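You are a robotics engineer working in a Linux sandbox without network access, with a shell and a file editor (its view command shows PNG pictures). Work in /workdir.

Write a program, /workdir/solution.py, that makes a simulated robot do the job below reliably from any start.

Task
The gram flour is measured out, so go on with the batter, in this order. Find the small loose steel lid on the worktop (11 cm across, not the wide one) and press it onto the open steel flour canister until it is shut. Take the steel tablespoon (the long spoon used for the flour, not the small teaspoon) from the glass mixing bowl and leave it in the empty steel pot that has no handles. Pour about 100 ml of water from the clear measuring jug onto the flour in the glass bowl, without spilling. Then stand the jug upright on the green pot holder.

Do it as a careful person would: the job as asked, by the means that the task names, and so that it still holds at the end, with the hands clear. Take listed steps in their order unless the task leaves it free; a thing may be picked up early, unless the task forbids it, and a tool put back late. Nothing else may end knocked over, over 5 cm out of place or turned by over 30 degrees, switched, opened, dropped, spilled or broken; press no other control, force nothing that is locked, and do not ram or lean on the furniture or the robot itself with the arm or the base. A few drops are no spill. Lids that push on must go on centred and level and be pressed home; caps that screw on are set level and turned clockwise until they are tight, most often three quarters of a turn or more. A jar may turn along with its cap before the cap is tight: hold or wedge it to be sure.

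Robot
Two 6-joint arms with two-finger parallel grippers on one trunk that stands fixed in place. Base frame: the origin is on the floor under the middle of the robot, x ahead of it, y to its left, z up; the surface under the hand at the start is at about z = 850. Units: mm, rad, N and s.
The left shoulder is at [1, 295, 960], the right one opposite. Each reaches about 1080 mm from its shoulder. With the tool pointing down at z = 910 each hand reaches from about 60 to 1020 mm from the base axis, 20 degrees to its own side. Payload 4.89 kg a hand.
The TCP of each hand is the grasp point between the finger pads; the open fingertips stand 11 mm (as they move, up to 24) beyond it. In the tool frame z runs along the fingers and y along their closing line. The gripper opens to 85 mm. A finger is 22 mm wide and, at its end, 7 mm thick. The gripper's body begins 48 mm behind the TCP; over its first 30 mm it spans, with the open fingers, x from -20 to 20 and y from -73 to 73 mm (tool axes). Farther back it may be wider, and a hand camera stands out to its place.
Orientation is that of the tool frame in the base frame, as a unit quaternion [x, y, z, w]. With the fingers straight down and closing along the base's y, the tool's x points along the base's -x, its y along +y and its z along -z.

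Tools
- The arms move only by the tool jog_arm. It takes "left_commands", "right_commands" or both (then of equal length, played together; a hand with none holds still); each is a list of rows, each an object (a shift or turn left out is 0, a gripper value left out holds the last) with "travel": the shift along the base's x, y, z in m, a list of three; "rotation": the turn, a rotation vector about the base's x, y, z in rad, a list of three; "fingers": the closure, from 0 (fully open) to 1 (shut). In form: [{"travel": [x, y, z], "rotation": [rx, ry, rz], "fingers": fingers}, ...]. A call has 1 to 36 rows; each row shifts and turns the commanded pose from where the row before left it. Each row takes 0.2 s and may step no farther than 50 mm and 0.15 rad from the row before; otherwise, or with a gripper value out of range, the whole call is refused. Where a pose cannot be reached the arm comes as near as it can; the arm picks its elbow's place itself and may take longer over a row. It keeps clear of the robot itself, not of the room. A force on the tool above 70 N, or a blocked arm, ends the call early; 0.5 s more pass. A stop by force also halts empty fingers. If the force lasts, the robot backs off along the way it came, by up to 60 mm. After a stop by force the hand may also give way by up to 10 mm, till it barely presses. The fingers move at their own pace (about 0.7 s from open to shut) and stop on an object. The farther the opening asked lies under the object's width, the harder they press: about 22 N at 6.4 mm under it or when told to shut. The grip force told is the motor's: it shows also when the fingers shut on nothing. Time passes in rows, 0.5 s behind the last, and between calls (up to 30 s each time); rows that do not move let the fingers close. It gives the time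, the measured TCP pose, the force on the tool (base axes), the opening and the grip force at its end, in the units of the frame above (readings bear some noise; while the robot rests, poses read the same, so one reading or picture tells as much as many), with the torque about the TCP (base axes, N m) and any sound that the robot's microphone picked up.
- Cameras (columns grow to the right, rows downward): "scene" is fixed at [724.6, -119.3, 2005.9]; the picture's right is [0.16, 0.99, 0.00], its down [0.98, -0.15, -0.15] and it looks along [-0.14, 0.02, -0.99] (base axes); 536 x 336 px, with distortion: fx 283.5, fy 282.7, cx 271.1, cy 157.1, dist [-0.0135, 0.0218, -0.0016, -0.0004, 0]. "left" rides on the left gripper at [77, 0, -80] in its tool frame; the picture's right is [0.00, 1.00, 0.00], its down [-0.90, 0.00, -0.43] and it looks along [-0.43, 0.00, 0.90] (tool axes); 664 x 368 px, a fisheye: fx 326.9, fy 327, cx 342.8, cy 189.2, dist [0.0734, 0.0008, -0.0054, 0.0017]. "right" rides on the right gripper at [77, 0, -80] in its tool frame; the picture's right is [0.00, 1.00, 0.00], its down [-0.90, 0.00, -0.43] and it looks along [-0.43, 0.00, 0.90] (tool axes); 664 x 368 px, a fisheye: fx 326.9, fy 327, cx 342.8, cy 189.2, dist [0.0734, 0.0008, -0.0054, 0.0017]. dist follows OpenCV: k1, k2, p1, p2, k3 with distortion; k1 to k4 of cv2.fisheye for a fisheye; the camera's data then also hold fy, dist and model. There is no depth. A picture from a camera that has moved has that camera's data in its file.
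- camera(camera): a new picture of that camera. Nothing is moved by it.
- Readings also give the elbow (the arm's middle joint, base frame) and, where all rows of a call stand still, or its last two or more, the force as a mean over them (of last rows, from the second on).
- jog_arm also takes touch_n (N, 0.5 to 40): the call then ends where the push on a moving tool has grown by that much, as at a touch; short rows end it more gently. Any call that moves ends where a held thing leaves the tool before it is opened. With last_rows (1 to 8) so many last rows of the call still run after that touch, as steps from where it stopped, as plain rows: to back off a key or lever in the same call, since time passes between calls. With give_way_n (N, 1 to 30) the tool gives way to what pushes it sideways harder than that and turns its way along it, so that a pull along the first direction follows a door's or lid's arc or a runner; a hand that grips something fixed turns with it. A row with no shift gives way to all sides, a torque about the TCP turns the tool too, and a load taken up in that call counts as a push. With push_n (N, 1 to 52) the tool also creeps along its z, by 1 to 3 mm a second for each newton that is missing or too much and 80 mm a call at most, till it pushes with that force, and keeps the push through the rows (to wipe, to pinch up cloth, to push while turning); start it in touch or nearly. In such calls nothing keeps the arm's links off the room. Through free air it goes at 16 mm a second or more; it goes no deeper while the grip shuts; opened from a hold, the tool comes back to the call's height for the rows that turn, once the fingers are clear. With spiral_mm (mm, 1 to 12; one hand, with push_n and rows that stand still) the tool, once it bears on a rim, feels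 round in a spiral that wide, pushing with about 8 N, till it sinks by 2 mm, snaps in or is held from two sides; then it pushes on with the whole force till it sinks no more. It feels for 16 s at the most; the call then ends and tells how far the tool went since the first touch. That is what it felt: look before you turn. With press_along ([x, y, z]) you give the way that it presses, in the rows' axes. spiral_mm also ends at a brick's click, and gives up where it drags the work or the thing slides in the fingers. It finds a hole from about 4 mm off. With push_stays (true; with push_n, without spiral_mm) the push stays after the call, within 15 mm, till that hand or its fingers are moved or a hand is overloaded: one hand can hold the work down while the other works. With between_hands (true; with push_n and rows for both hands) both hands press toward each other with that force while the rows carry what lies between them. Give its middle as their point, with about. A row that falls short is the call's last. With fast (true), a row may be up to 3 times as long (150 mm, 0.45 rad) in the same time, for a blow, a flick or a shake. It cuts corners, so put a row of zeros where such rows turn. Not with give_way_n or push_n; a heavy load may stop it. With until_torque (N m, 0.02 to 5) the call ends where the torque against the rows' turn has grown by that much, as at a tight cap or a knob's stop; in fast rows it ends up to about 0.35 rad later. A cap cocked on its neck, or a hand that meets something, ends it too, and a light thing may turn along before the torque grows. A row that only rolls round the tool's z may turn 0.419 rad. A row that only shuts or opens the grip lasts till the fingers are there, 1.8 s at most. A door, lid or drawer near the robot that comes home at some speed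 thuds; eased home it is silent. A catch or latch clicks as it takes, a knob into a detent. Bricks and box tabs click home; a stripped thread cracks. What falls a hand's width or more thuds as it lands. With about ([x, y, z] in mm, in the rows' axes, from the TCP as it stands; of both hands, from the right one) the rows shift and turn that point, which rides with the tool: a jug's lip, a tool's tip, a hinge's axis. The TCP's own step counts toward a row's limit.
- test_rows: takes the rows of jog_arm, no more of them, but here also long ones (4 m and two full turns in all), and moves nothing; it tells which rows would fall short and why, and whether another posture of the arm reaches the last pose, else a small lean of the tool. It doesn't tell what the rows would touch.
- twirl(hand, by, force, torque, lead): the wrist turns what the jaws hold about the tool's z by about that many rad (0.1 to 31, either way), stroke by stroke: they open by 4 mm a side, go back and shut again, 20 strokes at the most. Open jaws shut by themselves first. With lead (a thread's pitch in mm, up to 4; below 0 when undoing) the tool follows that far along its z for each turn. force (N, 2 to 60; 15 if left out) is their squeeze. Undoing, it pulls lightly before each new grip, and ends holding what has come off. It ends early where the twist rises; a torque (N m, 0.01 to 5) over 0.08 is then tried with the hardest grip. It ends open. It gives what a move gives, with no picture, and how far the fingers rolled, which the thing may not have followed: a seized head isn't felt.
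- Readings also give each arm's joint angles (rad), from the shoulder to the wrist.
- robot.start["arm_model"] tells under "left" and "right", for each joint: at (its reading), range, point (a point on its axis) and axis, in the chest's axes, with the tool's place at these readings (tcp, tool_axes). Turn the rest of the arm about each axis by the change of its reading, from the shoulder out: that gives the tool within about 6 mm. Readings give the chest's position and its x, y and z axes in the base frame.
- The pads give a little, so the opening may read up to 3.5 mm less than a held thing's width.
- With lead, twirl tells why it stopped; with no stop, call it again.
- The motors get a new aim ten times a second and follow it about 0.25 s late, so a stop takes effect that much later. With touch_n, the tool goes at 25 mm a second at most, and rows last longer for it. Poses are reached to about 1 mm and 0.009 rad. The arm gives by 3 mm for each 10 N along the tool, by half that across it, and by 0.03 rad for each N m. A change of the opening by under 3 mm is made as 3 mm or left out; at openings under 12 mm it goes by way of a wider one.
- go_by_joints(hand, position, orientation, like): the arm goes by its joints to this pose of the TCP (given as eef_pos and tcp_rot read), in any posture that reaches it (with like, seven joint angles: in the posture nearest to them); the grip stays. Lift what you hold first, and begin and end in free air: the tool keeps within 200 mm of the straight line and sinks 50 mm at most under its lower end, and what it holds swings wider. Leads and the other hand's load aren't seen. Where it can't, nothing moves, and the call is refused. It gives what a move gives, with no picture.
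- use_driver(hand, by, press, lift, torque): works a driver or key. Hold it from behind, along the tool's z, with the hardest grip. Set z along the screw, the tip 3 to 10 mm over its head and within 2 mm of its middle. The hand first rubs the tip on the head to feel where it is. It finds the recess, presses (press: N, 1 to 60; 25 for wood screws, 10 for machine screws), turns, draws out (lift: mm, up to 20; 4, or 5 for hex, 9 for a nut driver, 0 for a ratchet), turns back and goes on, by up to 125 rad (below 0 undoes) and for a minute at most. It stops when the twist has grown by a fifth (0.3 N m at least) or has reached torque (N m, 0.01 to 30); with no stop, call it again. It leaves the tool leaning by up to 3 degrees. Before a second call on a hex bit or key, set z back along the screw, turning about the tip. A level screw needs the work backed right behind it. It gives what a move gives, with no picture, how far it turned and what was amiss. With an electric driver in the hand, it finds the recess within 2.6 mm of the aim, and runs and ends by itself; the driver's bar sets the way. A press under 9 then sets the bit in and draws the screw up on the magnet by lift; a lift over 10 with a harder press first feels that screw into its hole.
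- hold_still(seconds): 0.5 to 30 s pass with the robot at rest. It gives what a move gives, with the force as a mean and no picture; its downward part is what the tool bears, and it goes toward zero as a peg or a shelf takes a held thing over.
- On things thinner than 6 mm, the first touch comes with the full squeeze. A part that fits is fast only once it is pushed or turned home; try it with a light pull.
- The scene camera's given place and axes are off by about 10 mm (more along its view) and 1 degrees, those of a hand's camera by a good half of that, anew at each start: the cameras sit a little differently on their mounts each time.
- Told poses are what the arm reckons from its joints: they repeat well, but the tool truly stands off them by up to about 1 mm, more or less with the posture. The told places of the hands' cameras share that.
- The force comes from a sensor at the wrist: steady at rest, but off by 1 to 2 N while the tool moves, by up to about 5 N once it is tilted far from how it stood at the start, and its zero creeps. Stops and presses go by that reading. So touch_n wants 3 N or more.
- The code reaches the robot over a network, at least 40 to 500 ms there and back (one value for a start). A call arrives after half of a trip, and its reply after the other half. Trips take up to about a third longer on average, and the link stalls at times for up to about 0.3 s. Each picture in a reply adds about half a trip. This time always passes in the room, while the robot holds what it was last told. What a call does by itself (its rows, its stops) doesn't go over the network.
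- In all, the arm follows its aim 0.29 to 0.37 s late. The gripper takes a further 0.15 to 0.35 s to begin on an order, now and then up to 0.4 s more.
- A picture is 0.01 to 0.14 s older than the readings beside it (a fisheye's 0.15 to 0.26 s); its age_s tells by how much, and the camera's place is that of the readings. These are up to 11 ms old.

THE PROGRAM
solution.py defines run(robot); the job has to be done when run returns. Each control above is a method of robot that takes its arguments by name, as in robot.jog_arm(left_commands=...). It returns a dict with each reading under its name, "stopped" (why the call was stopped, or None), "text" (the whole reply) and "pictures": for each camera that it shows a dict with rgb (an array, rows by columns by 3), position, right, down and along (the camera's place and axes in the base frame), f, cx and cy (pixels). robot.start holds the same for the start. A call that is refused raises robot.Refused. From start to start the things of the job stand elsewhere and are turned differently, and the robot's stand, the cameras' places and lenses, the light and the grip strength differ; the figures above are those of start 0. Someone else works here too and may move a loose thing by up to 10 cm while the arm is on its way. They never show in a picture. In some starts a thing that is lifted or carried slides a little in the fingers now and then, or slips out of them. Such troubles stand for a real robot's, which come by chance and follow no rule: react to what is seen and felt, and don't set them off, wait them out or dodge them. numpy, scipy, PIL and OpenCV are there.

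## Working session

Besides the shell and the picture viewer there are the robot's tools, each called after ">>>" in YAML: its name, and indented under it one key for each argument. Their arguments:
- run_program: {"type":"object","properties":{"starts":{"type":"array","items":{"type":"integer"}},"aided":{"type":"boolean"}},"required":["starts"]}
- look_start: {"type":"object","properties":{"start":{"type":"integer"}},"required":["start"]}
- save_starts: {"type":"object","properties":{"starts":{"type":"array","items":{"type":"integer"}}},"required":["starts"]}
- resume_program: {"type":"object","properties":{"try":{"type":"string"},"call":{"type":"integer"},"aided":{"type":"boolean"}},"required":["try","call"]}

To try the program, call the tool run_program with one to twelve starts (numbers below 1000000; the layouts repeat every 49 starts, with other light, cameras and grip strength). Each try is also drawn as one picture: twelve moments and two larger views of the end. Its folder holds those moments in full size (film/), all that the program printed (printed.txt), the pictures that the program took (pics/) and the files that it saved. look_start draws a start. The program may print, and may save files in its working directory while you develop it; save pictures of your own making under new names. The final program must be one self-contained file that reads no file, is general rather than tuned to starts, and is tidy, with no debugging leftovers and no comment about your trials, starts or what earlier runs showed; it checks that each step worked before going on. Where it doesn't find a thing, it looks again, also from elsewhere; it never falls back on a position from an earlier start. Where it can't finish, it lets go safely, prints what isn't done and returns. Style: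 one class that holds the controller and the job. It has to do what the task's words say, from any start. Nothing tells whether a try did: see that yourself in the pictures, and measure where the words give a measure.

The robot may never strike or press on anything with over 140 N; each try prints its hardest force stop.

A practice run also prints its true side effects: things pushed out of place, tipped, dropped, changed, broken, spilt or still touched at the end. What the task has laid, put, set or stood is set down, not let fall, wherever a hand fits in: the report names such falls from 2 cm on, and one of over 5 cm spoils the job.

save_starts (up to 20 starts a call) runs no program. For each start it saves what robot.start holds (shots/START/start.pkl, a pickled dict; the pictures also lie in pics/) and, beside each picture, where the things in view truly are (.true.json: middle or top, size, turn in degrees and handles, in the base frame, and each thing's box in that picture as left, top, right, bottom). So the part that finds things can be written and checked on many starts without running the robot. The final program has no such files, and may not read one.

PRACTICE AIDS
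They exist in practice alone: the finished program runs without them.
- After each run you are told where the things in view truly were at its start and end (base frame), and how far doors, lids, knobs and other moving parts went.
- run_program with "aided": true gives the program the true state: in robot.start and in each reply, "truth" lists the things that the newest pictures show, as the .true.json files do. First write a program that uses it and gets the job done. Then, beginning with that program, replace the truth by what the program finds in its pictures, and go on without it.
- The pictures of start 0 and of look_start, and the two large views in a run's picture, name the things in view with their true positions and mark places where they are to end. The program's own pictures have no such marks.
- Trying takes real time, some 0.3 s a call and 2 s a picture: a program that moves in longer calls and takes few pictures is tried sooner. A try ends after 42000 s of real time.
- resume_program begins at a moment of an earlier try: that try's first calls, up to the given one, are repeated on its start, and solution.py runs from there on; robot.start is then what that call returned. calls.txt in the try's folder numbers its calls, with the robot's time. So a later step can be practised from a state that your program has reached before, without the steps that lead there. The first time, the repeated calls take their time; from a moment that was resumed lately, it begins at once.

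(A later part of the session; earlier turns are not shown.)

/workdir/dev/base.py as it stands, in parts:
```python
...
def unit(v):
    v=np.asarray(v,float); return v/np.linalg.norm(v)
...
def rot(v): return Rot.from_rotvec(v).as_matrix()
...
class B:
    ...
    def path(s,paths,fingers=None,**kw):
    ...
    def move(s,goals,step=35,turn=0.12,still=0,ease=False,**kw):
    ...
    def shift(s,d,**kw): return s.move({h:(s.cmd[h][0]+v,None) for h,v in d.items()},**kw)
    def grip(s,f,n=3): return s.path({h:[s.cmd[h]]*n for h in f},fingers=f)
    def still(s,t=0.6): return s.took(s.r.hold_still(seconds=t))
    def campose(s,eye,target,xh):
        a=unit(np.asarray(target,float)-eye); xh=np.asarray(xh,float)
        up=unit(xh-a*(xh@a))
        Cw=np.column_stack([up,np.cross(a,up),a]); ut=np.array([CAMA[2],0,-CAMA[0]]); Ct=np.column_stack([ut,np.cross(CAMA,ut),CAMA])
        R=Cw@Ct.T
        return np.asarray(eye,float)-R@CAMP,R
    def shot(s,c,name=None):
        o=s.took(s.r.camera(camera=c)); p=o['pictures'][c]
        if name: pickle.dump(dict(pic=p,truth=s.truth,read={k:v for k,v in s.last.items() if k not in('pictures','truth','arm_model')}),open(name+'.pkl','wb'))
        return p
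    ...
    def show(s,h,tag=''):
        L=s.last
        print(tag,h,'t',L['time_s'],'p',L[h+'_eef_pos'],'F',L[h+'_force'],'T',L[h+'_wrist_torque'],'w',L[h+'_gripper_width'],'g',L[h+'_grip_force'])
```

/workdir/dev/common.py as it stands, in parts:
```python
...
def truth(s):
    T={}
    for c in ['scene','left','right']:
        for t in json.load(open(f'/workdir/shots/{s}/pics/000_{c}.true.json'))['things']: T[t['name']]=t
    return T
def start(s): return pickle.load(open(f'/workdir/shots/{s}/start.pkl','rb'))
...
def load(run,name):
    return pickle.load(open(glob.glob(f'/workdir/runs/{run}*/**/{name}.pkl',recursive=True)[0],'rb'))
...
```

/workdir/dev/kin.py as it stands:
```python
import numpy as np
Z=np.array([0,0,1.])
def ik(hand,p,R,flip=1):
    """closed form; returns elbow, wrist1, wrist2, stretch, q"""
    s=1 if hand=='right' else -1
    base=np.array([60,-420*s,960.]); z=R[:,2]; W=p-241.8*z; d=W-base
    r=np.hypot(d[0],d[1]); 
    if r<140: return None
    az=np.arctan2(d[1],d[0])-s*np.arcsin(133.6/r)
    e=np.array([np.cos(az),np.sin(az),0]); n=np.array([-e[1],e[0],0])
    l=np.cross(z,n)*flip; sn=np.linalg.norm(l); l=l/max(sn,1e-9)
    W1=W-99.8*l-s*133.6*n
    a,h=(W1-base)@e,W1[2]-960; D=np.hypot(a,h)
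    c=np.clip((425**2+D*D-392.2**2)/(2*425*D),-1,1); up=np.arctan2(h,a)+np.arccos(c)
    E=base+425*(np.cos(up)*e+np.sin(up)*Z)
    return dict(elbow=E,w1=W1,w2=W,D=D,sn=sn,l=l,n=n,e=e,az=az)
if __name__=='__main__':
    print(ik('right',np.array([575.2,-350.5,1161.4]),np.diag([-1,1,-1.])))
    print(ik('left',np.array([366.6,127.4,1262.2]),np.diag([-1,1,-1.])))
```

View /workdir/viz/a.png

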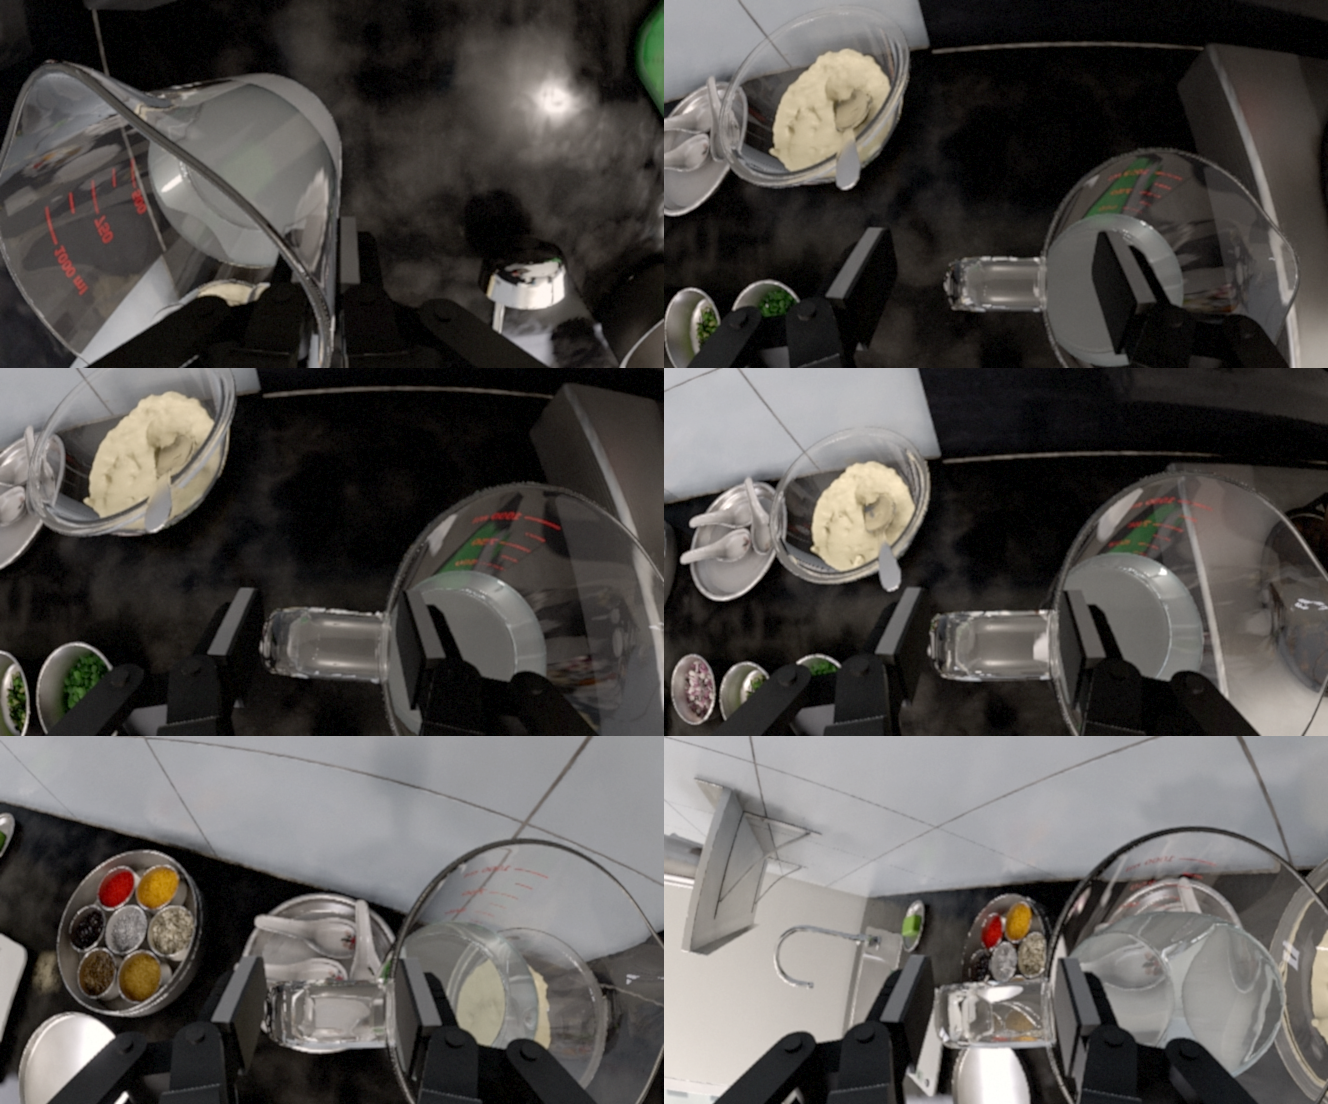

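View /workdir/runs/011_start3/film.png

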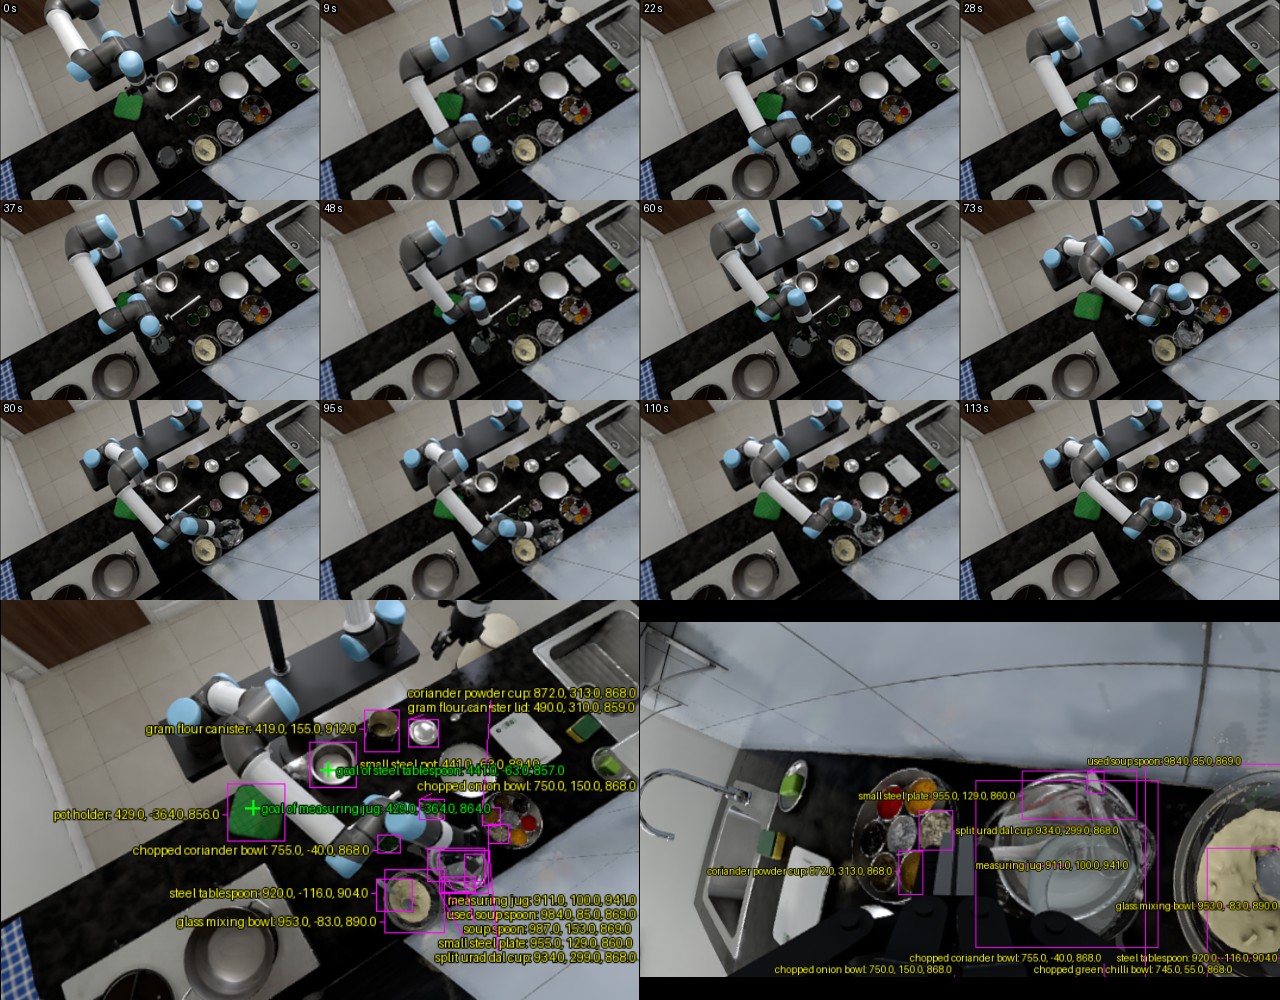

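```bash
cd /workdir/dev; cat > reach2.py <<'E'
import numpy as np, collections
from kin import *
from common import truth
from scipy.spatial.transform import Rotation as Rot
print(collections.Counter(tuple(int(round((truth(s)['glass mixing bowl']['centre'][i]-(952,-81)[i])/50)*50) for i in (0,1)) for s in range(49)))
def hd(a): return np.array([np.cos(np.radians(a)),np.sin(np.radians(a)),0])
def frame(z,x):
    z=z/np.linalg.norm(z); x=x-z*(x@z); x/=np.linalg.norm(x); return np.column_stack([x,np.cross(z,x),z])
pts=np.array([(r*np.cos(a),r*np.sin(a),v) for r,v in((47,0),(60,145)) for a in np.linspace(0,6.28,24)]+[(-100,0,140),(-100,0,35)])
for bowl in ((1002,-31),(1002,-131),(952,-81),(902,-131)):
  print(bowl)
  for al,ph in ((153,0),(153,15),(153,25),(153,35),(153,45),(140,15),(140,25),(140,35)):
    out=[]
    n=hd(-al); t=np.cross(Z,n); up=Z+0.09*n; up/=np.linalg.norm(up); back=up*np.cos(np.radians(ph))+t*np.sin(np.radians(ph))
    Rj=frame(-back,-t); pj=n*56+Z*124
    for d in (-115,-105,-95,-85,-75):
        u=hd(d); w=np.cross(Z,u); D=0; wall=-1e9; sn=1; low=1e9
        for th in (48,55,62,70):
            Q=Rot.from_rotvec(w*np.radians(th)).as_matrix()@np.column_stack([u,w,Z])
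            lip=np.r_[bowl,0]-u*20+[-22,0,np.interp(th,[48,60,70],[1005,990,975])]
            o=lip-Q@[73.5,0,145]; p=o+Q@pj
            k=ik('right',p,Q@Rj); D=max(D,k['D']); sn=min(sn,k['sn']); wall=max(wall,(o+pts@Q.T)[:,0].max()-bowl[0]); low=min(low,(o+pts@Q.T)[:,2].min())
        out.append('%d:%d/%d/%.1f'%(d,D,wall,sn))
    print('  ',al,ph,' '.join(out),int(low),k['w1'].round(),k['elbow'].round())
E
python3 reach2.py
```

```text
Counter({(-50, 0): 10, (0, 0): 9, (0, 50): 8, (0, -50): 6, (50, 0): 6, (-50, -50): 4, (-50, 50): 2, (50, 50): 2, (50, -50): 2})
(1002, -31)
   153 0 -115:880/98/0.7 -105:880/70/0.6 -95:882/43/0.5 -85:888/33/0.4 -75:899/24/0.4 927 [ 901. -318. 1205.] [ 465. -371. 1078.]
   153 15 -115:839/98/0.8 -105:833/70/0.7 -95:828/43/0.6 -85:828/33/0.4 -75:832/24/0.3 927 [ 852. -333. 1114.] [ 464. -375. 1085.]
   153 25 -115:821/98/0.9 -105:810/70/0.8 -95:803/43/0.7 -85:798/33/0.5 -75:800/24/0.3 927 [ 851. -331. 1050.] [ 463. -375. 1088.]
   153 35 -115:811/98/1.0 -105:796/70/0.9 -95:786/43/0.8 -85:789/33/0.6 -75:801/24/0.4 927 [ 854. -322. 1010.] [ 468. -370. 1066.]
   153 45 -115:810/98/1.0 -105:791/70/1.0 -95:778/43/0.9 -85:783/33/0.7 -75:796/24/0.6 927 [ 848. -307.  982.] [ 468. -362. 1064.]
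   140 15 -115:824/98/0.8 -105:817/70/0.7 -95:813/43/0.5 -85:814/33/0.4 -75:820/24/0.3 927 [ 846. -341. 1095.] [ 456. -380. 1109.]
   140 25 -115:806/98/0.9 -105:797/70/0.7 -95:794/43/0.6 -85:804/33/0.4 -75:809/24/0.2 927 [ 863. -339. 1015.] [ 474. -378. 1046.]
   140 35 -115:798/98/0.9 -105:787/70/0.8 -95:793/43/0.7 -85:807/33/0.5 -75:829/24/0.3 927 [ 884. -330.  974.] [ 482. -374.  967.]
(1002, -131)
   153 0 -115:846/98/0.6 -105:847/70/0.5 -95:852/43/0.4 -85:861/33/0.4 -75:874/24/0.5 927 [ 892. -408. 1225.] [ 465. -414. 1089.]
   153 15 -115:801/98/0.7 -105:796/70/0.6 -95:794/43/0.5 -85:796/33/0.4 -75:804/24/0.3 927 [ 829. -423. 1147.] [ 436. -421. 1157.]
   153 25 -115:781/98/0.8 -105:772/70/0.7 -95:766/43/0.6 -85:764/33/0.4 -75:765/24/0.3 927 [ 816. -425. 1068.] [ 435. -423. 1161.]
   153 35 -115:768/98/0.9 -105:755/70/0.8 -95:750/43/0.7 -85:760/33/0.5 -75:771/24/0.3 927 [ 830. -421. 1012.] [ 453. -420. 1122.]
   153 45 -115:764/98/1.0 -105:748/70/0.9 -95:745/43/0.8 -85:754/33/0.6 -75:771/24/0.5 927 [ 831. -409.  982.] [ 459. -414. 1106.]
   140 15 -115:785/98/0.7 -105:780/70/0.6 -95:779/43/0.4 -85:782/33/0.3 -75:794/24/0.2 927 [ 823. -431. 1139.] [ 431. -425. 1167.]
   140 25 -115:766/98/0.8 -105:759/70/0.7 -95:764/43/0.5 -85:772/33/0.3 -75:763/24/0.2 927 [ 820. -434. 1035.] [ 443. -427. 1144.]
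   140 35 -115:757/98/0.9 -105:754/70/0.8 -95:765/43/0.6 -85:783/33/0.4 -75:810/24/0.2 927 [ 870. -432.  974.] [ 481. -426. 1020.]
(952, -81)
   153 0 -115:817/98/0.7 -105:817/70/0.6 -95:820/43/0.5 -85:828/33/0.4 -75:840/24/0.4 927 [ 846. -363. 1214.] [ 463. -391. 1091.]
   153 15 -115:774/98/0.8 -105:768/70/0.7 -95:764/43/0.5 -85:764/33/0.4 -75:771/24/0.3 927 [ 790. -379. 1129.] [ 406. -400. 1206.]
   153 25 -115:755/98/0.9 -105:744/70/0.8 -95:737/43/0.6 -85:733/33/0.5 -75:734/24/0.3 927 [ 785. -379. 1056.] [ 417. -400. 1190.]
   153 35 -115:744/98/0.9 -105:729/70/0.9 -95:719/43/0.7 -85:725/33/0.6 -75:736/24/0.4 927 [ 793. -372. 1010.] [ 433. -396. 1163.]
   153 45 -115:742/98/1.0 -105:723/70/0.9 -95:712/43/0.8 -85:718/33/0.7 -75:733/24/0.5 927 [ 790. -358.  982.] [ 438. -388. 1152.]
   140 15 -115:758/98/0.8 -105:752/70/0.6 -95:749/43/0.5 -85:750/33/0.3 -75:759/24/0.2 927 [ 783. -386. 1114.] [ 403. -404. 1211.]
   140 25 -115:740/98/0.8 -105:731/70/0.7 -95:729/43/0.6 -85:738/33/0.4 -75:738/24/0.2 927 [ 795. -388. 1021.] [ 431. -404. 1167.]
   140 35 -115:731/98/0.9 -105:721/70/0.8 -95:729/43/0.7 -85:745/33/0.5 -75:768/24/0.3 927 [ 827. -381.  974.] [ 459. -400. 1106.]
(902, -131)
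   153 0 -115:755/98/0.6 -105:756/70/0.5 -95:761/43/0.4 -85:770/33/0.4 -75:783/24/0.5 927 [ 792. -408. 1224.] [ 400. -415. 1215.]
   153 15 -115:710/98/0.8 -105:704/70/0.6 -95:701/43/0.5 -85:703/33/0.4 -75:712/24/0.3 927 [ 728. -423. 1148.] [ 355. -421. 1266.]
   153 25 -115:689/98/0.9 -105:679/70/0.7 -95:672/43/0.6 -85:669/33/0.4 -75:671/24/0.3 927 [ 715. -425. 1068.] [ 369. -422. 1252.]
   153 35 -115:677/98/0.9 -105:663/70/0.8 -95:653/43/0.7 -85:661/33/0.5 -75:671/24/0.3 927 [ 730. -421. 1012.] [ 397. -420. 1219.]
   153 45 -115:673/98/1.0 -105:655/70/0.9 -95:647/43/0.8 -85:655/33/0.6 -75:671/24/0.5 927 [ 731. -409.  982.] [ 408. -414. 1204.]
   140 15 -115:693/98/0.7 -105:687/70/0.6 -95:685/43/0.4 -85:689/33/0.3 -75:700/24/0.2 927 [ 722. -431. 1140.] [ 352. -425. 1269.]
   140 25 -115:674/98/0.8 -105:665/70/0.7 -95:665/43/0.5 -85:673/33/0.3 -75:663/24/0.2 927 [ 719. -434. 1036.] [ 382. -427. 1237.]
   140 35 -115:663/98/0.9 -105:657/70/0.8 -95:666/43/0.6 -85:684/33/0.4 -75:710/24/0.2 927 [ 770. -432.  974.] [ 430. -426. 1169.]
```

```bash
cd /workdir/dev; python3 - <<'E'
from common import *
T=truth(3)
for s in (1,2,4,5,6):
    t=truth(s); o=np.array(t['glass mixing bowl']['centre'])-T['glass mixing bowl']['centre']
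    for k,v in t.items():
        if k not in T: v['centre']=(np.array(v['centre'])-o).tolist() if 'centre' in v else None; T[k]=v
for k,v in T.items(): print(k,{a:b for a,b in v.items() if a not in('name','box')})
E
sed -n '/^def run/,$p' ../runs/010_start10/solution.py | head -60; cut -c1-200 ../runs/010_start10/printed.txt | head -50
```

```text
gram flour canister {'centre': [419.0, 155.0, 912.0], 'size': [104.0, 104.0, 125.0], 'yaw': 129.0, 'tilt': 0, 'foot_top_z': [850.0, 975.0]}
steel tablespoon {'centre': [918.0, -117.0, 905.0], 'size': [190.0, 46.0, 57.0], 'yaw': -152.0, 'tilt': 20, 'foot_top_z': [845.0, 965.0]}
small steel pot {'centre': [441.0, -63.0, 894.0], 'size': [158.0, 158.0, 88.0], 'yaw': -150.0, 'tilt': 0, 'foot_top_z': [850.0, 938.0]}
measuring jug {'centre': [860.0, -293.0, 922.0], 'size': [173.0, 120.0, 145.0], 'yaw': 84.0, 'tilt': 0, 'foot_top_z': [850.0, 995.0], 'handles': [[869.0, -213.0, 930.0]]}
glass mixing bowl {'centre': [952.0, -81.0, 890.0], 'size': [184.0, 184.0, 81.0], 'yaw': -90.0, 'tilt': 0, 'foot_top_z': [850.0, 931.0]}
pot holder {'centre': [429.0, -364.0, 856.0], 'size': [182.0, 201.0, 12.0], 'yaw': 48.0, 'tilt': 0, 'foot_top_z': [850.0, 862.0]}
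gram flour canister lid {'centre': [490.0, 310.0, 859.0], 'size': [112.0, 112.0, 18.0], 'yaw': -90.0, 'tilt': 0, 'foot_top_z': [850.0, 868.0]}
ladle {'centre': [650.0, -50.0, 894.0], 'size': [309.0, 82.0, 87.0], 'yaw': -86.0, 'tilt': 0, 'foot_top_z': [850.0, 937.0], 'handles': [[647.0, 6.0, 867.0]]}
spice box lid {'centre': [695.0, 360.0, 857.0], 'size': [210.0, 210.0, 14.0], 'yaw': -90.0, 'tilt': 0, 'foot_top_z': [850.0, 864.0]}
teaspoon {'centre': [500.0, 500.0, 857.0], 'size': [140.0, 29.0, 14.0], 'yaw': -90.0, 'tilt': 0, 'foot_top_z': [850.0, 864.0], 'handles': [[500.0, 519.0, 857.0]]}
chopped onion bowl {'centre': [750.0, 150.0, 868.0], 'size': [84.0, 84.0, 37.0], 'yaw': -90.0, 'tilt': 0, 'foot_top_z': [850.0, 887.0]}
chopped green chilli bowl {'centre': [745.0, 55.0, 868.0], 'size': [84.0, 84.0, 37.0], 'yaw': -90.0, 'tilt': 0, 'foot_top_z': [850.0, 887.0]}
chopped coriander bowl {'centre': [755.0, -40.0, 868.0], 'size': [84.0, 84.0, 37.0], 'yaw': -90.0, 'tilt': 0, 'foot_top_z': [850.0, 887.0]}
steel kadai pan {'centre': [795.0, -590.0, 1036.0], 'size': [310.0, 228.0, 101.0], 'yaw': -65.0, 'tilt': 0, 'foot_top_z': [986.0, 1087.0], 'handles': [[682.0, -456.0, 1080.0], [807.0, -724.0, 1080.0]]}
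big burner knob {'centre': [606.0, -590.0, 906.0], 'handles': [[548.0, -590.0, 906.0]], 'moves': 'turns', 'axis': [-1.0, 0.0, 0.0], 'pivot': [568.0, -590.0, 906.0], 'now': 0.0, 'shut_open': [0.0, 170.0]}
big burner pan support {'centre': [795.0, -590.0, 964.0], 'size': [216.0, 216.0, 44.0], 'yaw': -90.0, 'tilt': 0, 'foot_top_z': [942.0, 986.0]}
skimmer {'centre': [981.0, -470.0, 1237.0], 'size': [344.0, 105.0, 19.0], 'yaw': -175.0, 'tilt': 91, 'foot_top_z': [1065.0, 1410.0], 'handles': [[932.0, -470.0, 1351.0]]}
turner {'centre': [980.0, -570.0, 1246.0], 'size': [327.0, 77.0, 19.0], 'yaw': 180.0, 'tilt': 92, 'foot_top_z': [1083.0, 1410.0], 'handles': [[934.0, -570.0, 1352.0]]}
def run(robot):
    b=B(robot); h='right'
    def jug(tag=''):
        b.shot('scene'); t=b.truth['measuring jug']; print('   ',tag,t['centre'],'yaw',t['yaw'],'tilt',t['tilt'])
        u=-hd(t['yaw']); return np.array(t['centre'])*[1,1,0]+u*13+Z*850,u,np.cross(Z,u)
    def weigh(tag):
        b.still(1); b.show(h,tag)
    b.move({'left':(np.array([400,350,1200.]),None)})
    for kind,par in (('H',40),('H',85),('R',(90,0)),('R',(145,0)),('R',(135,35))):
        print('==',kind,par)
        c,u,w=jug()
        if kind=='H':
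            a=np.radians(par); back=-u*np.cos(a)+Z*np.sin(a); p=c-u*92+Z*(112 if par<60 else 118); R=frame(-back,-u*np.sin(a)-Z*np.cos(a)) if par>60 else frame(-back,u*np.sin(a)+Z*np.cos(a)); f=0.4
        else:
            al,ph=np.radians(par); n=u*np.cos(al)-w*np.sin(al); t=np.cross(Z,n); up=unit(Z+0.1*n); back=up*np.cos(ph)+t*np.sin(ph); p=c+n*56+Z*122
            R=frame(-back,-t); f=0.6
        if kind=='H' and par<60: b.move({h:(np.array([600,-300,1150.]),frame(-Z,hd(-90)))})
        b.move({h:(p+back*40+Z*120,R)},fingers={h:f}); b.move({h:(p+back*60,R)}); b.move({h:(p,R)},step=8,touch_n=5); weigh('empty')
        b.grip({h:1}); weigh('gripped'); b.shot(h,'g%s%s'%(kind,np.sum(par)))
        b.move({h:(p+Z*70,R)},step=6,ease=True); weigh('lifted'); jug('lifted')
        Q=rot(w*np.radians(40)); m=c+Z*140
        b.move({h:(m+Q@(p+Z*70-m),Q@R)},turn=0.06,ease=True); weigh('tilted'); jug('tilt40'); b.shot(h,'t%s%s'%(kind,np.sum(par)))
        b.move({h:(p+Z*70,R)},turn=0.06,ease=True); weigh('back'); jug('back')
        b.move({h:(p+Z*1,R)},step=6,ease=True); b.grip({h:f}); b.move({h:(p+back*60,R)},step=10);b.move({h:(p+back*40+Z*120,R)})
        b.move({h:(np.array([500,-350,1150.]),frame(-Z,hd(-90)))})
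== H 40
     [750.0, -306.0, 922.0] yaw 162.0 tilt 0
empty right t 14.8 p [674.9, -281.1, 961.9] F [-0.7, -1.6, -0.1] T [0.16, -0.14, 0.18] w 51.2 g 0.0
gripped right t 18.2 p [674.9, -281.0, 961.9] F [0.0, -2.0, -0.2] T [0.05, -0.13, 0.23] w 21.6 g 37.4
lifted right t 24.3 p [675.1, -281.6, 1031.6] F [0.0, -1.5, -7.3] T [0.24, 0.13, 0.12] w 21.6 g 37.3
    lifted [736.0, -302.0, 968.0] yaw 162.0 tilt 19
tilted right t 30.5 p [721.5, -296.2, 1081.8] F [0.1, -0.4, -5.8] T [0.04, 0.01, -0.01] w 21.6 g 37.6
    tilt40 [729.0, -300.0, 992.0] yaw 161.0 tilt 59
back right t 36.9 p [674.7, -281.7, 1031.9] F [0.2, -2.0, -5.3] T [0.3, 0.26, 0.17] w 21.6 g 37.9
    back [735.0, -302.0, 968.0] yaw 162.0 tilt 19
== H 85
     [748.0, -305.0, 922.0] yaw 161.0 tilt 0
empty right t 61.0 p [672.2, -278.6, 968.7] F [-0.9, -0.5, -0.3] T [0.09, -0.14, 0.0] w 51.2 g 0.1
gripped right t 64.5 p [672.1, -278.5, 968.7] F [-1.0, -0.1, -0.3] T [0.19, -0.22, 0.03] w 21.9 g 38.2
lifted right t 70.6 p [672.6, -279.2, 1037.7] F [-0.1, 0.2, -6.0] T [0.05, 0.16, 0.01] w 21.9 g 38.3
    lifted [718.0, -296.0, 947.0] yaw 160.0 tilt 38
tilted right t 76.8 p [722.6, -295.6, 1086.9] F [-1.4, 0.1, -2.8] T [-0.04, -0.22, -0.01] w 21.9 g 37.4
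    tilt40 [703.0, -290.0, 986.0] yaw 160.0 tilt 77
back right t 83.0 p [672.6, -278.9, 1038.4] F [0.4, -0.8, -2.7] T [0.15, 0.12, 0.0] w 21.9 g 38.0
    back [719.0, -296.0, 948.0] yaw 160.0 tilt 37
== R (90, 0)
     [747.0, -305.0, 922.0] yaw 161.0 tilt 0
empty right t 106.5 p [741.0, -362.2, 972.8] F [0.1, -0.1, 0.0] T [0.01, -0.04, 0.02] w 34.3 g 0.1
gripped right t 110.0 p [741.0, -362.2, 972.5] F [0.3, -0.1, 0.1] T [-0.06, 0.04, 0.02] w 5.3 g 35.9
lifted right t 116.1 p [740.7, -362.1, 1043.2] F [0.0, 0.1, -3.3] T [-0.13, -0.05, -0.01] w 5.3 g 36.2
    lifted [746.0, -304.0, 994.0] yaw 163.0 tilt 1
short right 4.3 [-0.19, 1.161, 0.0, 0.019, 0.527, 1.381, 0.113]
tilted right t 122.2 p [768.5, -372.7, 1029.6] F [-1.5, 0.3, -1.2] T [-0.23, -0.32, -0.02] w 5.3 g 36.4
    tilt40 [748.0, -306.0, 1000.0] yaw 163.0 tilt 38
back right t 128.3 p [740.7, -362.6, 1042.6] F [0.2, -0.6, -2.2] T [-0.03, 0.01, 0.0] w 5.3 g 35.9
    back [746.0, -304.0, 994.0] yaw 163.0 tilt 2
== R (145, 0)
     [747.0, -304.0, 922.0] yaw 162.0 tilt 0
empty right t 153.5 p [705.1, -324.5, 971.0] F [-0.3, -0.3, 0.4] T [0.05, -0.07, -0.02] w 34.0 g 0.0
gripped right t 156.9 p [705.1, -324.6, 970.8] F [0.0, -0.2, 0.5] T [0.01, 0.04, -0.02] w 3.2 g 33.4
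lifted right t 163.1 p [704.6, -324.9, 1040.5] F [-0.4, -1.1, -2.6] T [0.11, 0.03, 0.02] w 3.2 g 33.5
    lifted [745.0, -304.0, 993.0] yaw 163.0 tilt 1
tilted right t 169.2 p [747.1, -338.3, 1059.0] F [-2.1, 0.4, -1.6] T [-0.18, -0.32, -0.03] w 3.2 g 33.9
    tilt40 [752.0, -306.0, 1002.0] yaw 164.0 tilt 39
back right t 175.4 p [705.4, -324.7, 1041.0] F [0.1, -0.3, -2.3] T [0.02, 0.1, 0.0] w 3.2 g 33.7
    back [746.0, -304.0, 994.0] yaw 163.0 tilt 1
== R (135, 35)
     [746.0, -304.0, 922.0] yaw 164.0 tilt 0
empty right t 201.8 p [708.2, -334.8, 971.8] F [-1.7, 0.3, 2.8] T [-0.28, -0.37, -0.13] w 34.0 g 0.0
gripped right t 205.2 p [708.2, -334.8, 972.1] F [-1.3, 0.5, 3.4] T [-0.28, -0.26, -0.11] w 10.4 g 37.9
lifted right t 211.4 p [708.2, -334.6, 1040.8] F [-0.9, 0.4, -1.7] T [-0.15, -0.06, -0.08] w 10.4 g 37.7
    lifted [744.0, -307.0, 993.0] yaw 162.0 tilt 2
short right 8.4 [-0.257, 1.189, 0.0, 0.021, 0.239, 1.082, 0.675]
tilted right t 216.7 p [742.6, -343.0, 1053.9] F [-1.6, 5.0, 5.1] T [-0.98, -0.64, 0.13] w 10.4 g 38.1
    tilt40 [749.0, -308.0, 999.0] yaw 162.0 tilt 32
```

```bash
cd /workdir; cat > dev/e5.py <<'E'
def run(robot):
    b=B(robot); h='right'
    def jug(tag=''):
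        b.shot('scene'); t=b.truth['measuring jug']; print('   ',tag,t['centre'],'yaw',t['yaw'],'tilt',t['tilt'],t['foot_top_z'])
        u=-hd(t['yaw']); return np.array(t['centre'])*[1,1,0]+u*13+Z*850,u,np.cross(Z,u)
    def weigh(tag,t=1.5):
        b.still(t); b.show(h,tag)
    b.move({'left':(np.array([400,350,1200.]),None)})
    c,u,w=jug()
    bowl=b.T('glass mixing bowl')*[1,1,0]; d=hd(-100); wd=np.cross(Z,d); JD=np.column_stack([d,wd,Z])
    # stage 1
    n=-w; t=np.cross(Z,n); back=unit(Z+0.09*n); p=c+n*56+Z*120; R=frame(-back,t)
    b.move({h:(p+Z*120,R)},fingers={h:0.55}); b.move({h:(p+back*60,R)}); b.move({h:(p,R)},step=8,touch_n=5)
    b.grip({h:1}); b.move({h:(p+Z*15,R)},step=4,ease=True)
    c2=bowl+[-150,-190,850]; Q=JD@np.column_stack([u,w,Z]).T
    b.move({h:(c2+Q@(p-c)+Z*15,Q@R)},step=8,ease=True)
    b.shift({h:-Z*20},step=2,touch_n=4); b.grip({h:0.55}); b.shift({h:Q@back*80},step=10)
    c,u,w=jug()
    for k,(e,xh) in enumerate((((-20,0,330),(1,0,0)),((-140,20,270),(1,0,0)))):
        b.move({h:b.campose(c+e,c+Z*60,xh)},still=2); b.shot(h,'before%d'%k)
    al,ph=np.radians([153,28]); n=np.array([np.cos(al),-np.sin(al),0]); t=np.cross(Z,n); up=unit(Z+0.09*n); bj=up*np.cos(ph)+t*np.sin(ph)
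    pj=n*56+Z*124; Rj=frame(-bj,-t); J=np.column_stack([u,w,Z]); p=c+J@pj; R=J@Rj; back=J@bj
    b.move({h:(p+back*70,R)},fingers={h:0.65}); weigh('empty'); b.move({h:(p,R)},step=6,touch_n=5); weigh('in')
    b.grip({h:1}); weigh('gripped'); jug('gripped'); b.shot(h,'gripped')
    b.move({h:(p+Z*20,R)},step=4,ease=True); weigh('lifted'); jug('lifted'); b.shot(h,'lifted')
    b.move({h:(p+Z*110,R)},step=8,ease=True)
    def pose(th):
        Q=rot(wd*np.radians(th))@JD; lip=bowl-d*22+[-15,0,0]+Z*np.interp(th,[0,30,48,60,70],[1105,1060,1012,992,977])
        return lip+Q@(pj-[73.5,0,145]),Q@Rj
    o=np.array([-60,0,0.])
    b.move({h:(pose(30)[0]+o+Z*20,pose(30)[1])},step=12,turn=0.05,ease=True); weigh('over'); b.shot(h,'over30'); jug()
    b.move({h:pose(44)},step=8,turn=0.04,ease=True); prev=44
    for top in (46,48,50,52,54,56,58,60,62,64):
        b.path({h:[pose(t) for t in np.linspace(prev,top,5)[1:]]}); prev=top; weigh('tilt%d'%top,2); weigh('    ',2); b.shot(h,'tilt%d'%top)
        if top%6==4: jug()
    b.move({h:pose(44)},step=8,turn=0.06,ease=True); weigh('back44')
    b.move({h:(pose(30)[0]+o+Z*20,pose(30)[1])},step=12,turn=0.05,ease=True); jug('back')
    b.move({h:(p+Z*110,R)},step=12,turn=0.05,ease=True); b.move({h:(p+Z*20,R)},step=8,ease=True); weigh('lifted'); jug('back'); b.shot(h,'lifted2')
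    b.shift({h:-Z*25},step=2,touch_n=4); b.grip({h:0.65}); b.shift({h:back*80},step=10)
    c,u,w=jug()
    for k,(e,xh) in enumerate((((-20,0,330),(1,0,0)),((-140,20,270),(1,0,0)))):
        b.move({h:b.campose(c+e,c+Z*60,xh)},still=2); b.shot(h,'after%d'%k)
    b.move({h:b.campose(bowl+[-80,-20,1150],bowl+Z*880,(1,0,0))},still=2); b.shot(h,'bowl')
E
cat dev/base.py dev/e5.py > solution.py
```

```text
(no output)
```

>>> run_program:
  starts: [3]
  aided: true

```text
start 3: the program ran to its end; ended at 166 s after 100 calls; force stops 0; side effects: none; picture: runs/012_start3/film.png
truly, at the start (base frame, mm): gram flour canister middle [419.0, 155.0, 912.0], turned 129.0 degrees; steel tablespoon middle [918.0, -117.0, 905.0], turned -152.0 degrees; small steel pot middle [441.0, -63.0, 894.0], turned -150.0 degrees; measuring jug middle [860.0, -293.0, 922.0], turned 84.0 degrees; glass mixing bowl middle [952.0, -81.0, 890.0], turned -90.0 degrees; pot holder middle [429.0, -364.0, 856.0], turned 48.0 degrees; gram flour canister lid middle [490.0, 310.0, 859.0], turned -90.0 degrees; ladle middle [650.0, -50.0, 894.0], turned -86.0 degrees; spice box lid middle [695.0, 360.0, 857.0], turned -90.0 degrees; teaspoon middle [500.0, 500.0, 857.0], turned -90.0 degrees; chopped onion bowl middle [750.0, 150.0, 868.0], turned -90.0 degrees
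truly, at the end (base frame, mm): gram flour canister middle [419.0, 155.0, 912.0], turned 129.0 degrees; steel tablespoon middle [918.0, -117.0, 905.0], turned -152.0 degrees; small steel pot middle [441.0, -63.0, 894.0], turned -150.0 degrees; measuring jug middle [806.0, -257.0, 922.0], turned 81.0 degrees; glass mixing bowl middle [952.0, -81.0, 890.0], turned -90.0 degrees; pot holder middle [429.0, -364.0, 856.0], turned 48.0 degrees; chopped coriander bowl middle [755.0, -40.0, 868.0], turned -90.0 degrees; chopped green chilli bowl middle [745.0, 55.0, 868.0], turned -90.0 degrees; used soup spoon middle [979.0, 83.0, 869.0], turned 24.0 degrees; ladle middle [650.0, -50.0, 894.0], turned -86.0 degrees; small steel plate middle [952.0, 124.0, 860.0], turned -90.0 degrees; soup spoon middle [935.0, 150.0, 869.0], turned 104.0 degrees; soup spoon middle [986.0, 148.0, 869.0], turned 100.0 degrees; chopped onion bowl middle [750.0, 150.0, 868.0], turned -90.0 degrees; gram flour canister lid middle [490.0, 310.0, 859.0], turned -90.0 degrees; teaspoon middle [500.0, 500.0, 857.0], turned -90.0 degrees
truly, parts that move: big burner knob turns from 0 (shut) to 170 (open) degrees: 0 at the start, 0 to 0 on the way, 0 at the end
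41.7, 1089.3] F [-1.3, -1.5, -2.4] T [0.3, -0.3, 0.0] w 0.0 g 21.5
tilt50 right t 80.2 p [932.5, 39.0, 1088.6] F [-1.4, -1.4, -2.1] T [0.24, -0.28, -0.03] w 0.0 g 21.2
     right t 82.8 p [932.5, 39.0, 1088.6] F [-1.2, -1.3, -2.1] T [0.24, -0.26, -0.02] w 0.0 g 22.2
tilt52 right t 86.9 p [932.9, 35.9, 1088.8] F [-1.3, -1.8, -2.2] T [0.31, -0.25, 0.02] w 0.0 g 21.3
     right t 89.5 p [932.9, 35.9, 1088.8] F [-1.1, -1.6, -2.5] T [0.31, -0.28, 0.02] w 0.0 g 21.9
     [806.0, -257.0, 922.0] yaw 81.0 tilt 0 [850.0, 995.0]
tilt54 right t 93.8 p [931.6, 33.2, 1089.0] F [-1.4, -1.3, -2.4] T [0.28, -0.28, -0.06] w 0.0 g 21.5
     right t 96.4 p [931.6, 33.2, 1089.0] F [-1.2, -1.7, -2.6] T [0.3, -0.27, -0.01] w 0.0 g 21.5
tilt56 right t 100.5 p [931.6, 30.0, 1088.5] F [-1.5, -1.8, -2.7] T [0.34, -0.34, -0.02] w 0.0 g 22.2
     right t 103.1 p [931.6, 29.9, 1088.6] F [-1.4, -2.2, -2.4] T [0.33, -0.29, 0.02] w 0.0 g 21.8
tilt58 right t 107.3 p [931.1, 26.6, 1088.3] F [-1.7, -1.5, -2.6] T [0.29, -0.32, -0.08] w 0.0 g 21.5
     right t 109.8 p [931.1, 26.6, 1088.3] F [-1.9, -1.6, -2.2] T [0.25, -0.3, -0.09] w 0.0 g 21.9
     [806.0, -257.0, 922.0] yaw 81.0 tilt 0 [850.0, 995.0]
tilt60 right t 114.1 p [931.0, 23.6, 1087.6] F [-1.7, -2.1, -2.3] T [0.29, -0.27, -0.04] w 0.0 g 22.0
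     right t 116.7 p [931.0, 23.6, 1087.6] F [-1.9, -1.9, -2.4] T [0.29, -0.29, -0.08] w 0.0 g 21.8
tilt62 right t 120.9 p [930.2, 20.0, 1087.7] F [-1.5, -1.9, -2.8] T [0.34, -0.3, -0.02] w 0.0 g 21.4
     right t 123.4 p [930.2, 20.1, 1087.7] F [-1.0, -1.9, -2.6] T [0.32, -0.27, 0.02] w 0.0 g 22.2
tilt64 right t 127.6 p [930.0, 16.5, 1086.8] F [-1.8, -2.0, -2.6] T [0.32, -0.3, -0.06] w 0.0 g 21.8
     right t 130.2 p [930.0, 16.5, 1086.8] F [-1.9, -2.0, -2.7] T [0.34, -0.32, -0.08] w 0.0 g 21.9
     [806.0, -257.0, 922.0] yaw 81.0 tilt 0 [850.0, 995.0]
back44 right t 135.1 p [934.5, 46.2, 1092.1] F [-1.2, -2.1, -2.0] T [0.29, -0.27, 0.05] w 0.0 g 21.7
    back [806.0, -257.0, 922.0] yaw 81.0 tilt 0 [850.0, 995.0]
short right 175.5 [0.234, 0.595, 0.0, 1.162, 2.389, 1.386, -3.061]
short right 192.0 [0.229, 0.578, 0.0, 1.21, 2.41, 1.407, -3.056]
lifted right t 151.1 p [834.6, -61.4, 1096.6] F [-0.4, -1.8, -0.8] T [0.21, -0.11, 0.09] w 0.0 g 21.7
    back [806.0, -257.0, 922.0] yaw 81.0 tilt 0 [850.0, 995.0]
     [806.0, -257.0, 922.0] yaw 81.0 tilt 0 [850.0, 995.0]
short right 167.0 [0.192, 0.414, 0.0, 1.365, 2.377, 1.459, -3.056]
short right 138.9 [0.173, 0.325, 0.0, 1.674, 2.738, 1.564, -3.063]
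```

```bash
cd /workdir; cut -c1-200 runs/012_start3/printed.txt | head -20
```

```text
     [860.0, -293.0, 922.0] yaw 84.0 tilt 0 [850.0, 995.0]
     [806.0, -257.0, 922.0] yaw 81.0 tilt 0 [850.0, 995.0]
short right 42.5 [0.072, 0.265, 0.0, 1.906, 2.93, 1.672, -3.058]
short right 49.9 [0.072, 0.267, 0.0, 1.904, 2.929, 1.667, -3.063]
empty right t 32.1 p [724.0, -261.0, 1042.6] F [-0.4, -3.4, -1.6] T [0.29, -0.22, 0.36] w 29.9 g 0.0
short right 96.1 [0.075, 0.279, 0.0, 1.885, 2.904, 1.662, -3.065]
in right t 35.2 p [728.1, -256.9, 1038.8] F [-0.6, -3.0, -1.0] T [0.25, -0.18, 0.31] w 29.9 g 0.0
gripped right t 39.2 p [728.1, -256.9, 1038.8] F [-0.7, -3.1, -0.8] T [0.28, -0.15, 0.32] w 0.0 g 21.1
    gripped [806.0, -257.0, 922.0] yaw 81.0 tilt 0 [850.0, 995.0]
short right 63.1 [0.098, 0.321, 0.0, 1.82, 2.827, 1.662, -3.056]
lifted right t 44.8 p [740.1, -241.1, 1028.9] F [-0.3, -3.1, -0.9] T [0.3, -0.13, 0.29] w 0.0 g 21.8
    lifted [806.0, -257.0, 922.0] yaw 81.0 tilt 0 [850.0, 995.0]
short right 72.7 [0.099, 0.321, 0.0, 1.803, 2.801, 1.66, -3.063]
over right t 58.9 p [876.4, 59.9, 1122.7] F [-1.0, -2.3, -1.6] T [0.28, -0.22, 0.07] w 0.0 g 22.1
     [806.0, -257.0, 922.0] yaw 81.0 tilt 0 [850.0, 995.0]
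tilt46 right t 66.6 p [933.7, 44.5, 1091.2] F [-1.2, -1.5, -2.0] T [0.23, -0.24, -0.02] w 0.0 g 22.1
     right t 69.2 p [933.7, 44.5, 1091.2] F [-1.1, -2.0, -2.2] T [0.29, -0.25, 0.04] w 0.0 g 21.7
     [806.0, -257.0, 922.0] yaw 81.0 tilt 0 [850.0, 995.0]
tilt48 right t 73.5 p [933.5, 41.7, 1089.3] F [-1.3, -1.4, -2.2] T [0.28, -0.28, -0.01] w 0.0 g 22.1
     right t 76.0 p [933.5, 41.7, 1089.3] F [-1.3, -1.5, -2.4] T [0.3, -0.3, 0.0] w 0.0 g 21.5
```

```bash
cd /workdir/dev; python3 - <<'E'
from common import *
s=start(0); m=s['arm_model']
for h in ('right','left'):
    print(h,{k:v for k,v in m[h].items() if k!='joints'})
    for j in m[h]['joints']: print(j)
print([k for k in s])
for n in (1,2,3,7): print(start(n)['chest position'],start(n)['chest axes'],start(n)['left_eef_pos'],start(n)['right_eef_pos'],start(n)['right_tcp_rot'])
E
```

```text
right {'at': [-0.12654, 0.02461, 0.0, 1.49889, 1.52472, 1.5701, -0.12619], 'range': [[-2.96706, 2.96706], [-1.65806, 1.95477], [0.0, 0.0], [0.03491, 2.86234], [-1.15192, 4.76475], [-2.96706, 2.96706], [-3.05433, 3.05433]], 'point': [[60.0, -420.0, 0.0], [77.4, -283.1, 0.0], [77.4, -283.1, 0.0], [71.3, -414.4, 424.9], [459.7, -463.8, 443.4], [475.7, -337.8, 443.4], [575.1, -350.4, 343.5]], 'axis': [[0.0, 0.0, 1.0], [0.1263, 0.992, 0.0], [0.0, 0.0, 0.0], [0.1263, 0.992, 0.0], [-0.1263, -0.992, 0.0], [-0.992, 0.1263, -0.0012], [0.0013, 0.0005, -1.0]], 'slides': [False, False, False, False, False, False, False], 'tcp': [575.3, -350.4, 201.5], 'tool_axes': [[-1.0, 0.0005, -0.0013], [0.0005, 1.0, 0.0005], [0.0013, 0.0005, -1.0]]}Traceback (most recent call last):
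  File "<stdin>", line 5, in <module>
KeyError: 'joints'
```

```bash
cd /workdir/dev; cat > kin.py <<'E'
import numpy as np
Z=np.array([0,0,1.]); S=np.diag([1,-1,1.])
def ik(hand,p,R):
    if hand=='left':
        k=ik('right',S@p,S@R@S)
        for n in ('elbow','w1','w2','l','n','e'): k[n]=S@k[n]
        return k
    base=np.array([60,-420,960.]); z=R[:,2]; W=p-241.8*z; d=W-base
    r=max(np.hypot(d[0],d[1]),140)
    az=np.arctan2(d[1],d[0])-np.arcsin(133.6/r)
    e=np.array([np.cos(az),np.sin(az),0]); n=np.array([-e[1],e[0],0])
    l=np.cross(z,n); sn=np.linalg.norm(l); l=l/max(sn,1e-9)
    W1=W-99.8*l-133.6*n
    a,h=(W1-base)@e,W1[2]-960; D=np.hypot(a,h)
    c=np.clip((425**2+D*D-392.2**2)/(2*425*D),-1,1); up=np.arctan2(h,a)+np.arccos(c)
    E=base+425*(np.cos(up)*e+np.sin(up)*Z); f=W1-E
    q2=np.pi/2-up; q4=np.arctan2(f@e,f[2])-q2; q5=q2+q4+np.pi/2-(np.arctan2(-l[2],l@e)+np.pi/2)
    q7=np.arctan2(l@R[:,1],-l@R[:,0])
    return dict(elbow=E,w1=W1,w2=W,D=D,sn=sn,l=l,n=n,e=e,q=np.array([az,q2,q4,q5,np.arccos(z@n),q7]))
if __name__=='__main__':
    from common import *
    for run,n in (('012','tilt50'),('012','gripped'),('012','bowl'),('011','tilt52'),('011','rim')):
        r=load(run,n)['read']
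        for h in ('right','left'):
            print(ik(h,np.array(r[h+'_eef_pos']),Rot.from_quat(r[h+'_tcp_rot']).as_matrix())['q'],r[h+'_joint angles'])
E
python3 kin.py
```

```text
[ 0.22  0.94  0.87  2.82  1.01 -2.7 ] [0.215, 0.941, 0.0, 0.874, 2.815, 1.012, -2.698]
[-0.19 -0.39  1.73  1.34  1.57 -0.19] [-0.192, -0.391, 0.0, 1.731, 1.342, 1.571, -0.194]
[ 0.08  0.28  1.88  2.9   1.66 -3.06] [0.075, 0.279, 0.0, 1.885, 2.904, 1.662, -3.065]
[-0.19 -0.39  1.73  1.34  1.57 -0.19] [-0.192, -0.391, 0.0, 1.731, 1.34, 1.571, -0.194]
[ 0.27  0.68  1.26  2.66  1.7  -2.89] [0.265, 0.675, 0.0, 1.257, 2.655, 1.695, -2.894]
[-0.19 -0.39  1.73  1.34  1.57 -0.19] [-0.194, -0.391, 0.0, 1.731, 1.34, 1.571, -0.194]
[ 0.21  0.9   0.89  2.77  0.9  -2.48] [0.211, 0.904, 0.0, 0.888, 2.766, 0.899, -2.478]
[-0.19 -0.39  1.73  1.34  1.57 -0.19] [-0.194, -0.391, 0.0, 1.731, 1.342, 1.571, -0.195]
[-0.02  0.57  1.12  1.78  1.58 -1.48] [-0.017, 0.571, 0.0, 1.122, 1.784, 1.578, -1.484]
[-0.19 -0.39  1.73  1.34  1.57 -0.19] [-0.194, -0.391, 0.0, 1.731, 1.342, 1.571, -0.195]
```

```bash
cd /workdir; python3 - <<'E'
s=open('dev/e5.py').read()
s=s.replace("Rj=frame(-bj,-t)","Rj=frame(-bj,t)")
s=s.replace("(((-20,0,330),(1,0,0)),((-140,20,270),(1,0,0)))","(((-60,0,330),(-1,0,0)),((-150,20,250),(-1,0,0)),((0,-100,300),(0,-1,0)))")
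s=s.replace("b.campose(bowl+[-80,-20,1150],bowl+Z*880,(1,0,0))","b.campose(bowl+[-120,-20,1150],bowl+Z*880,(-1,0,0))")
open('dev/e5.py','w').write(s)
E
cat dev/base.py dev/e5.py > solution.py
```

```text
(no output)
```

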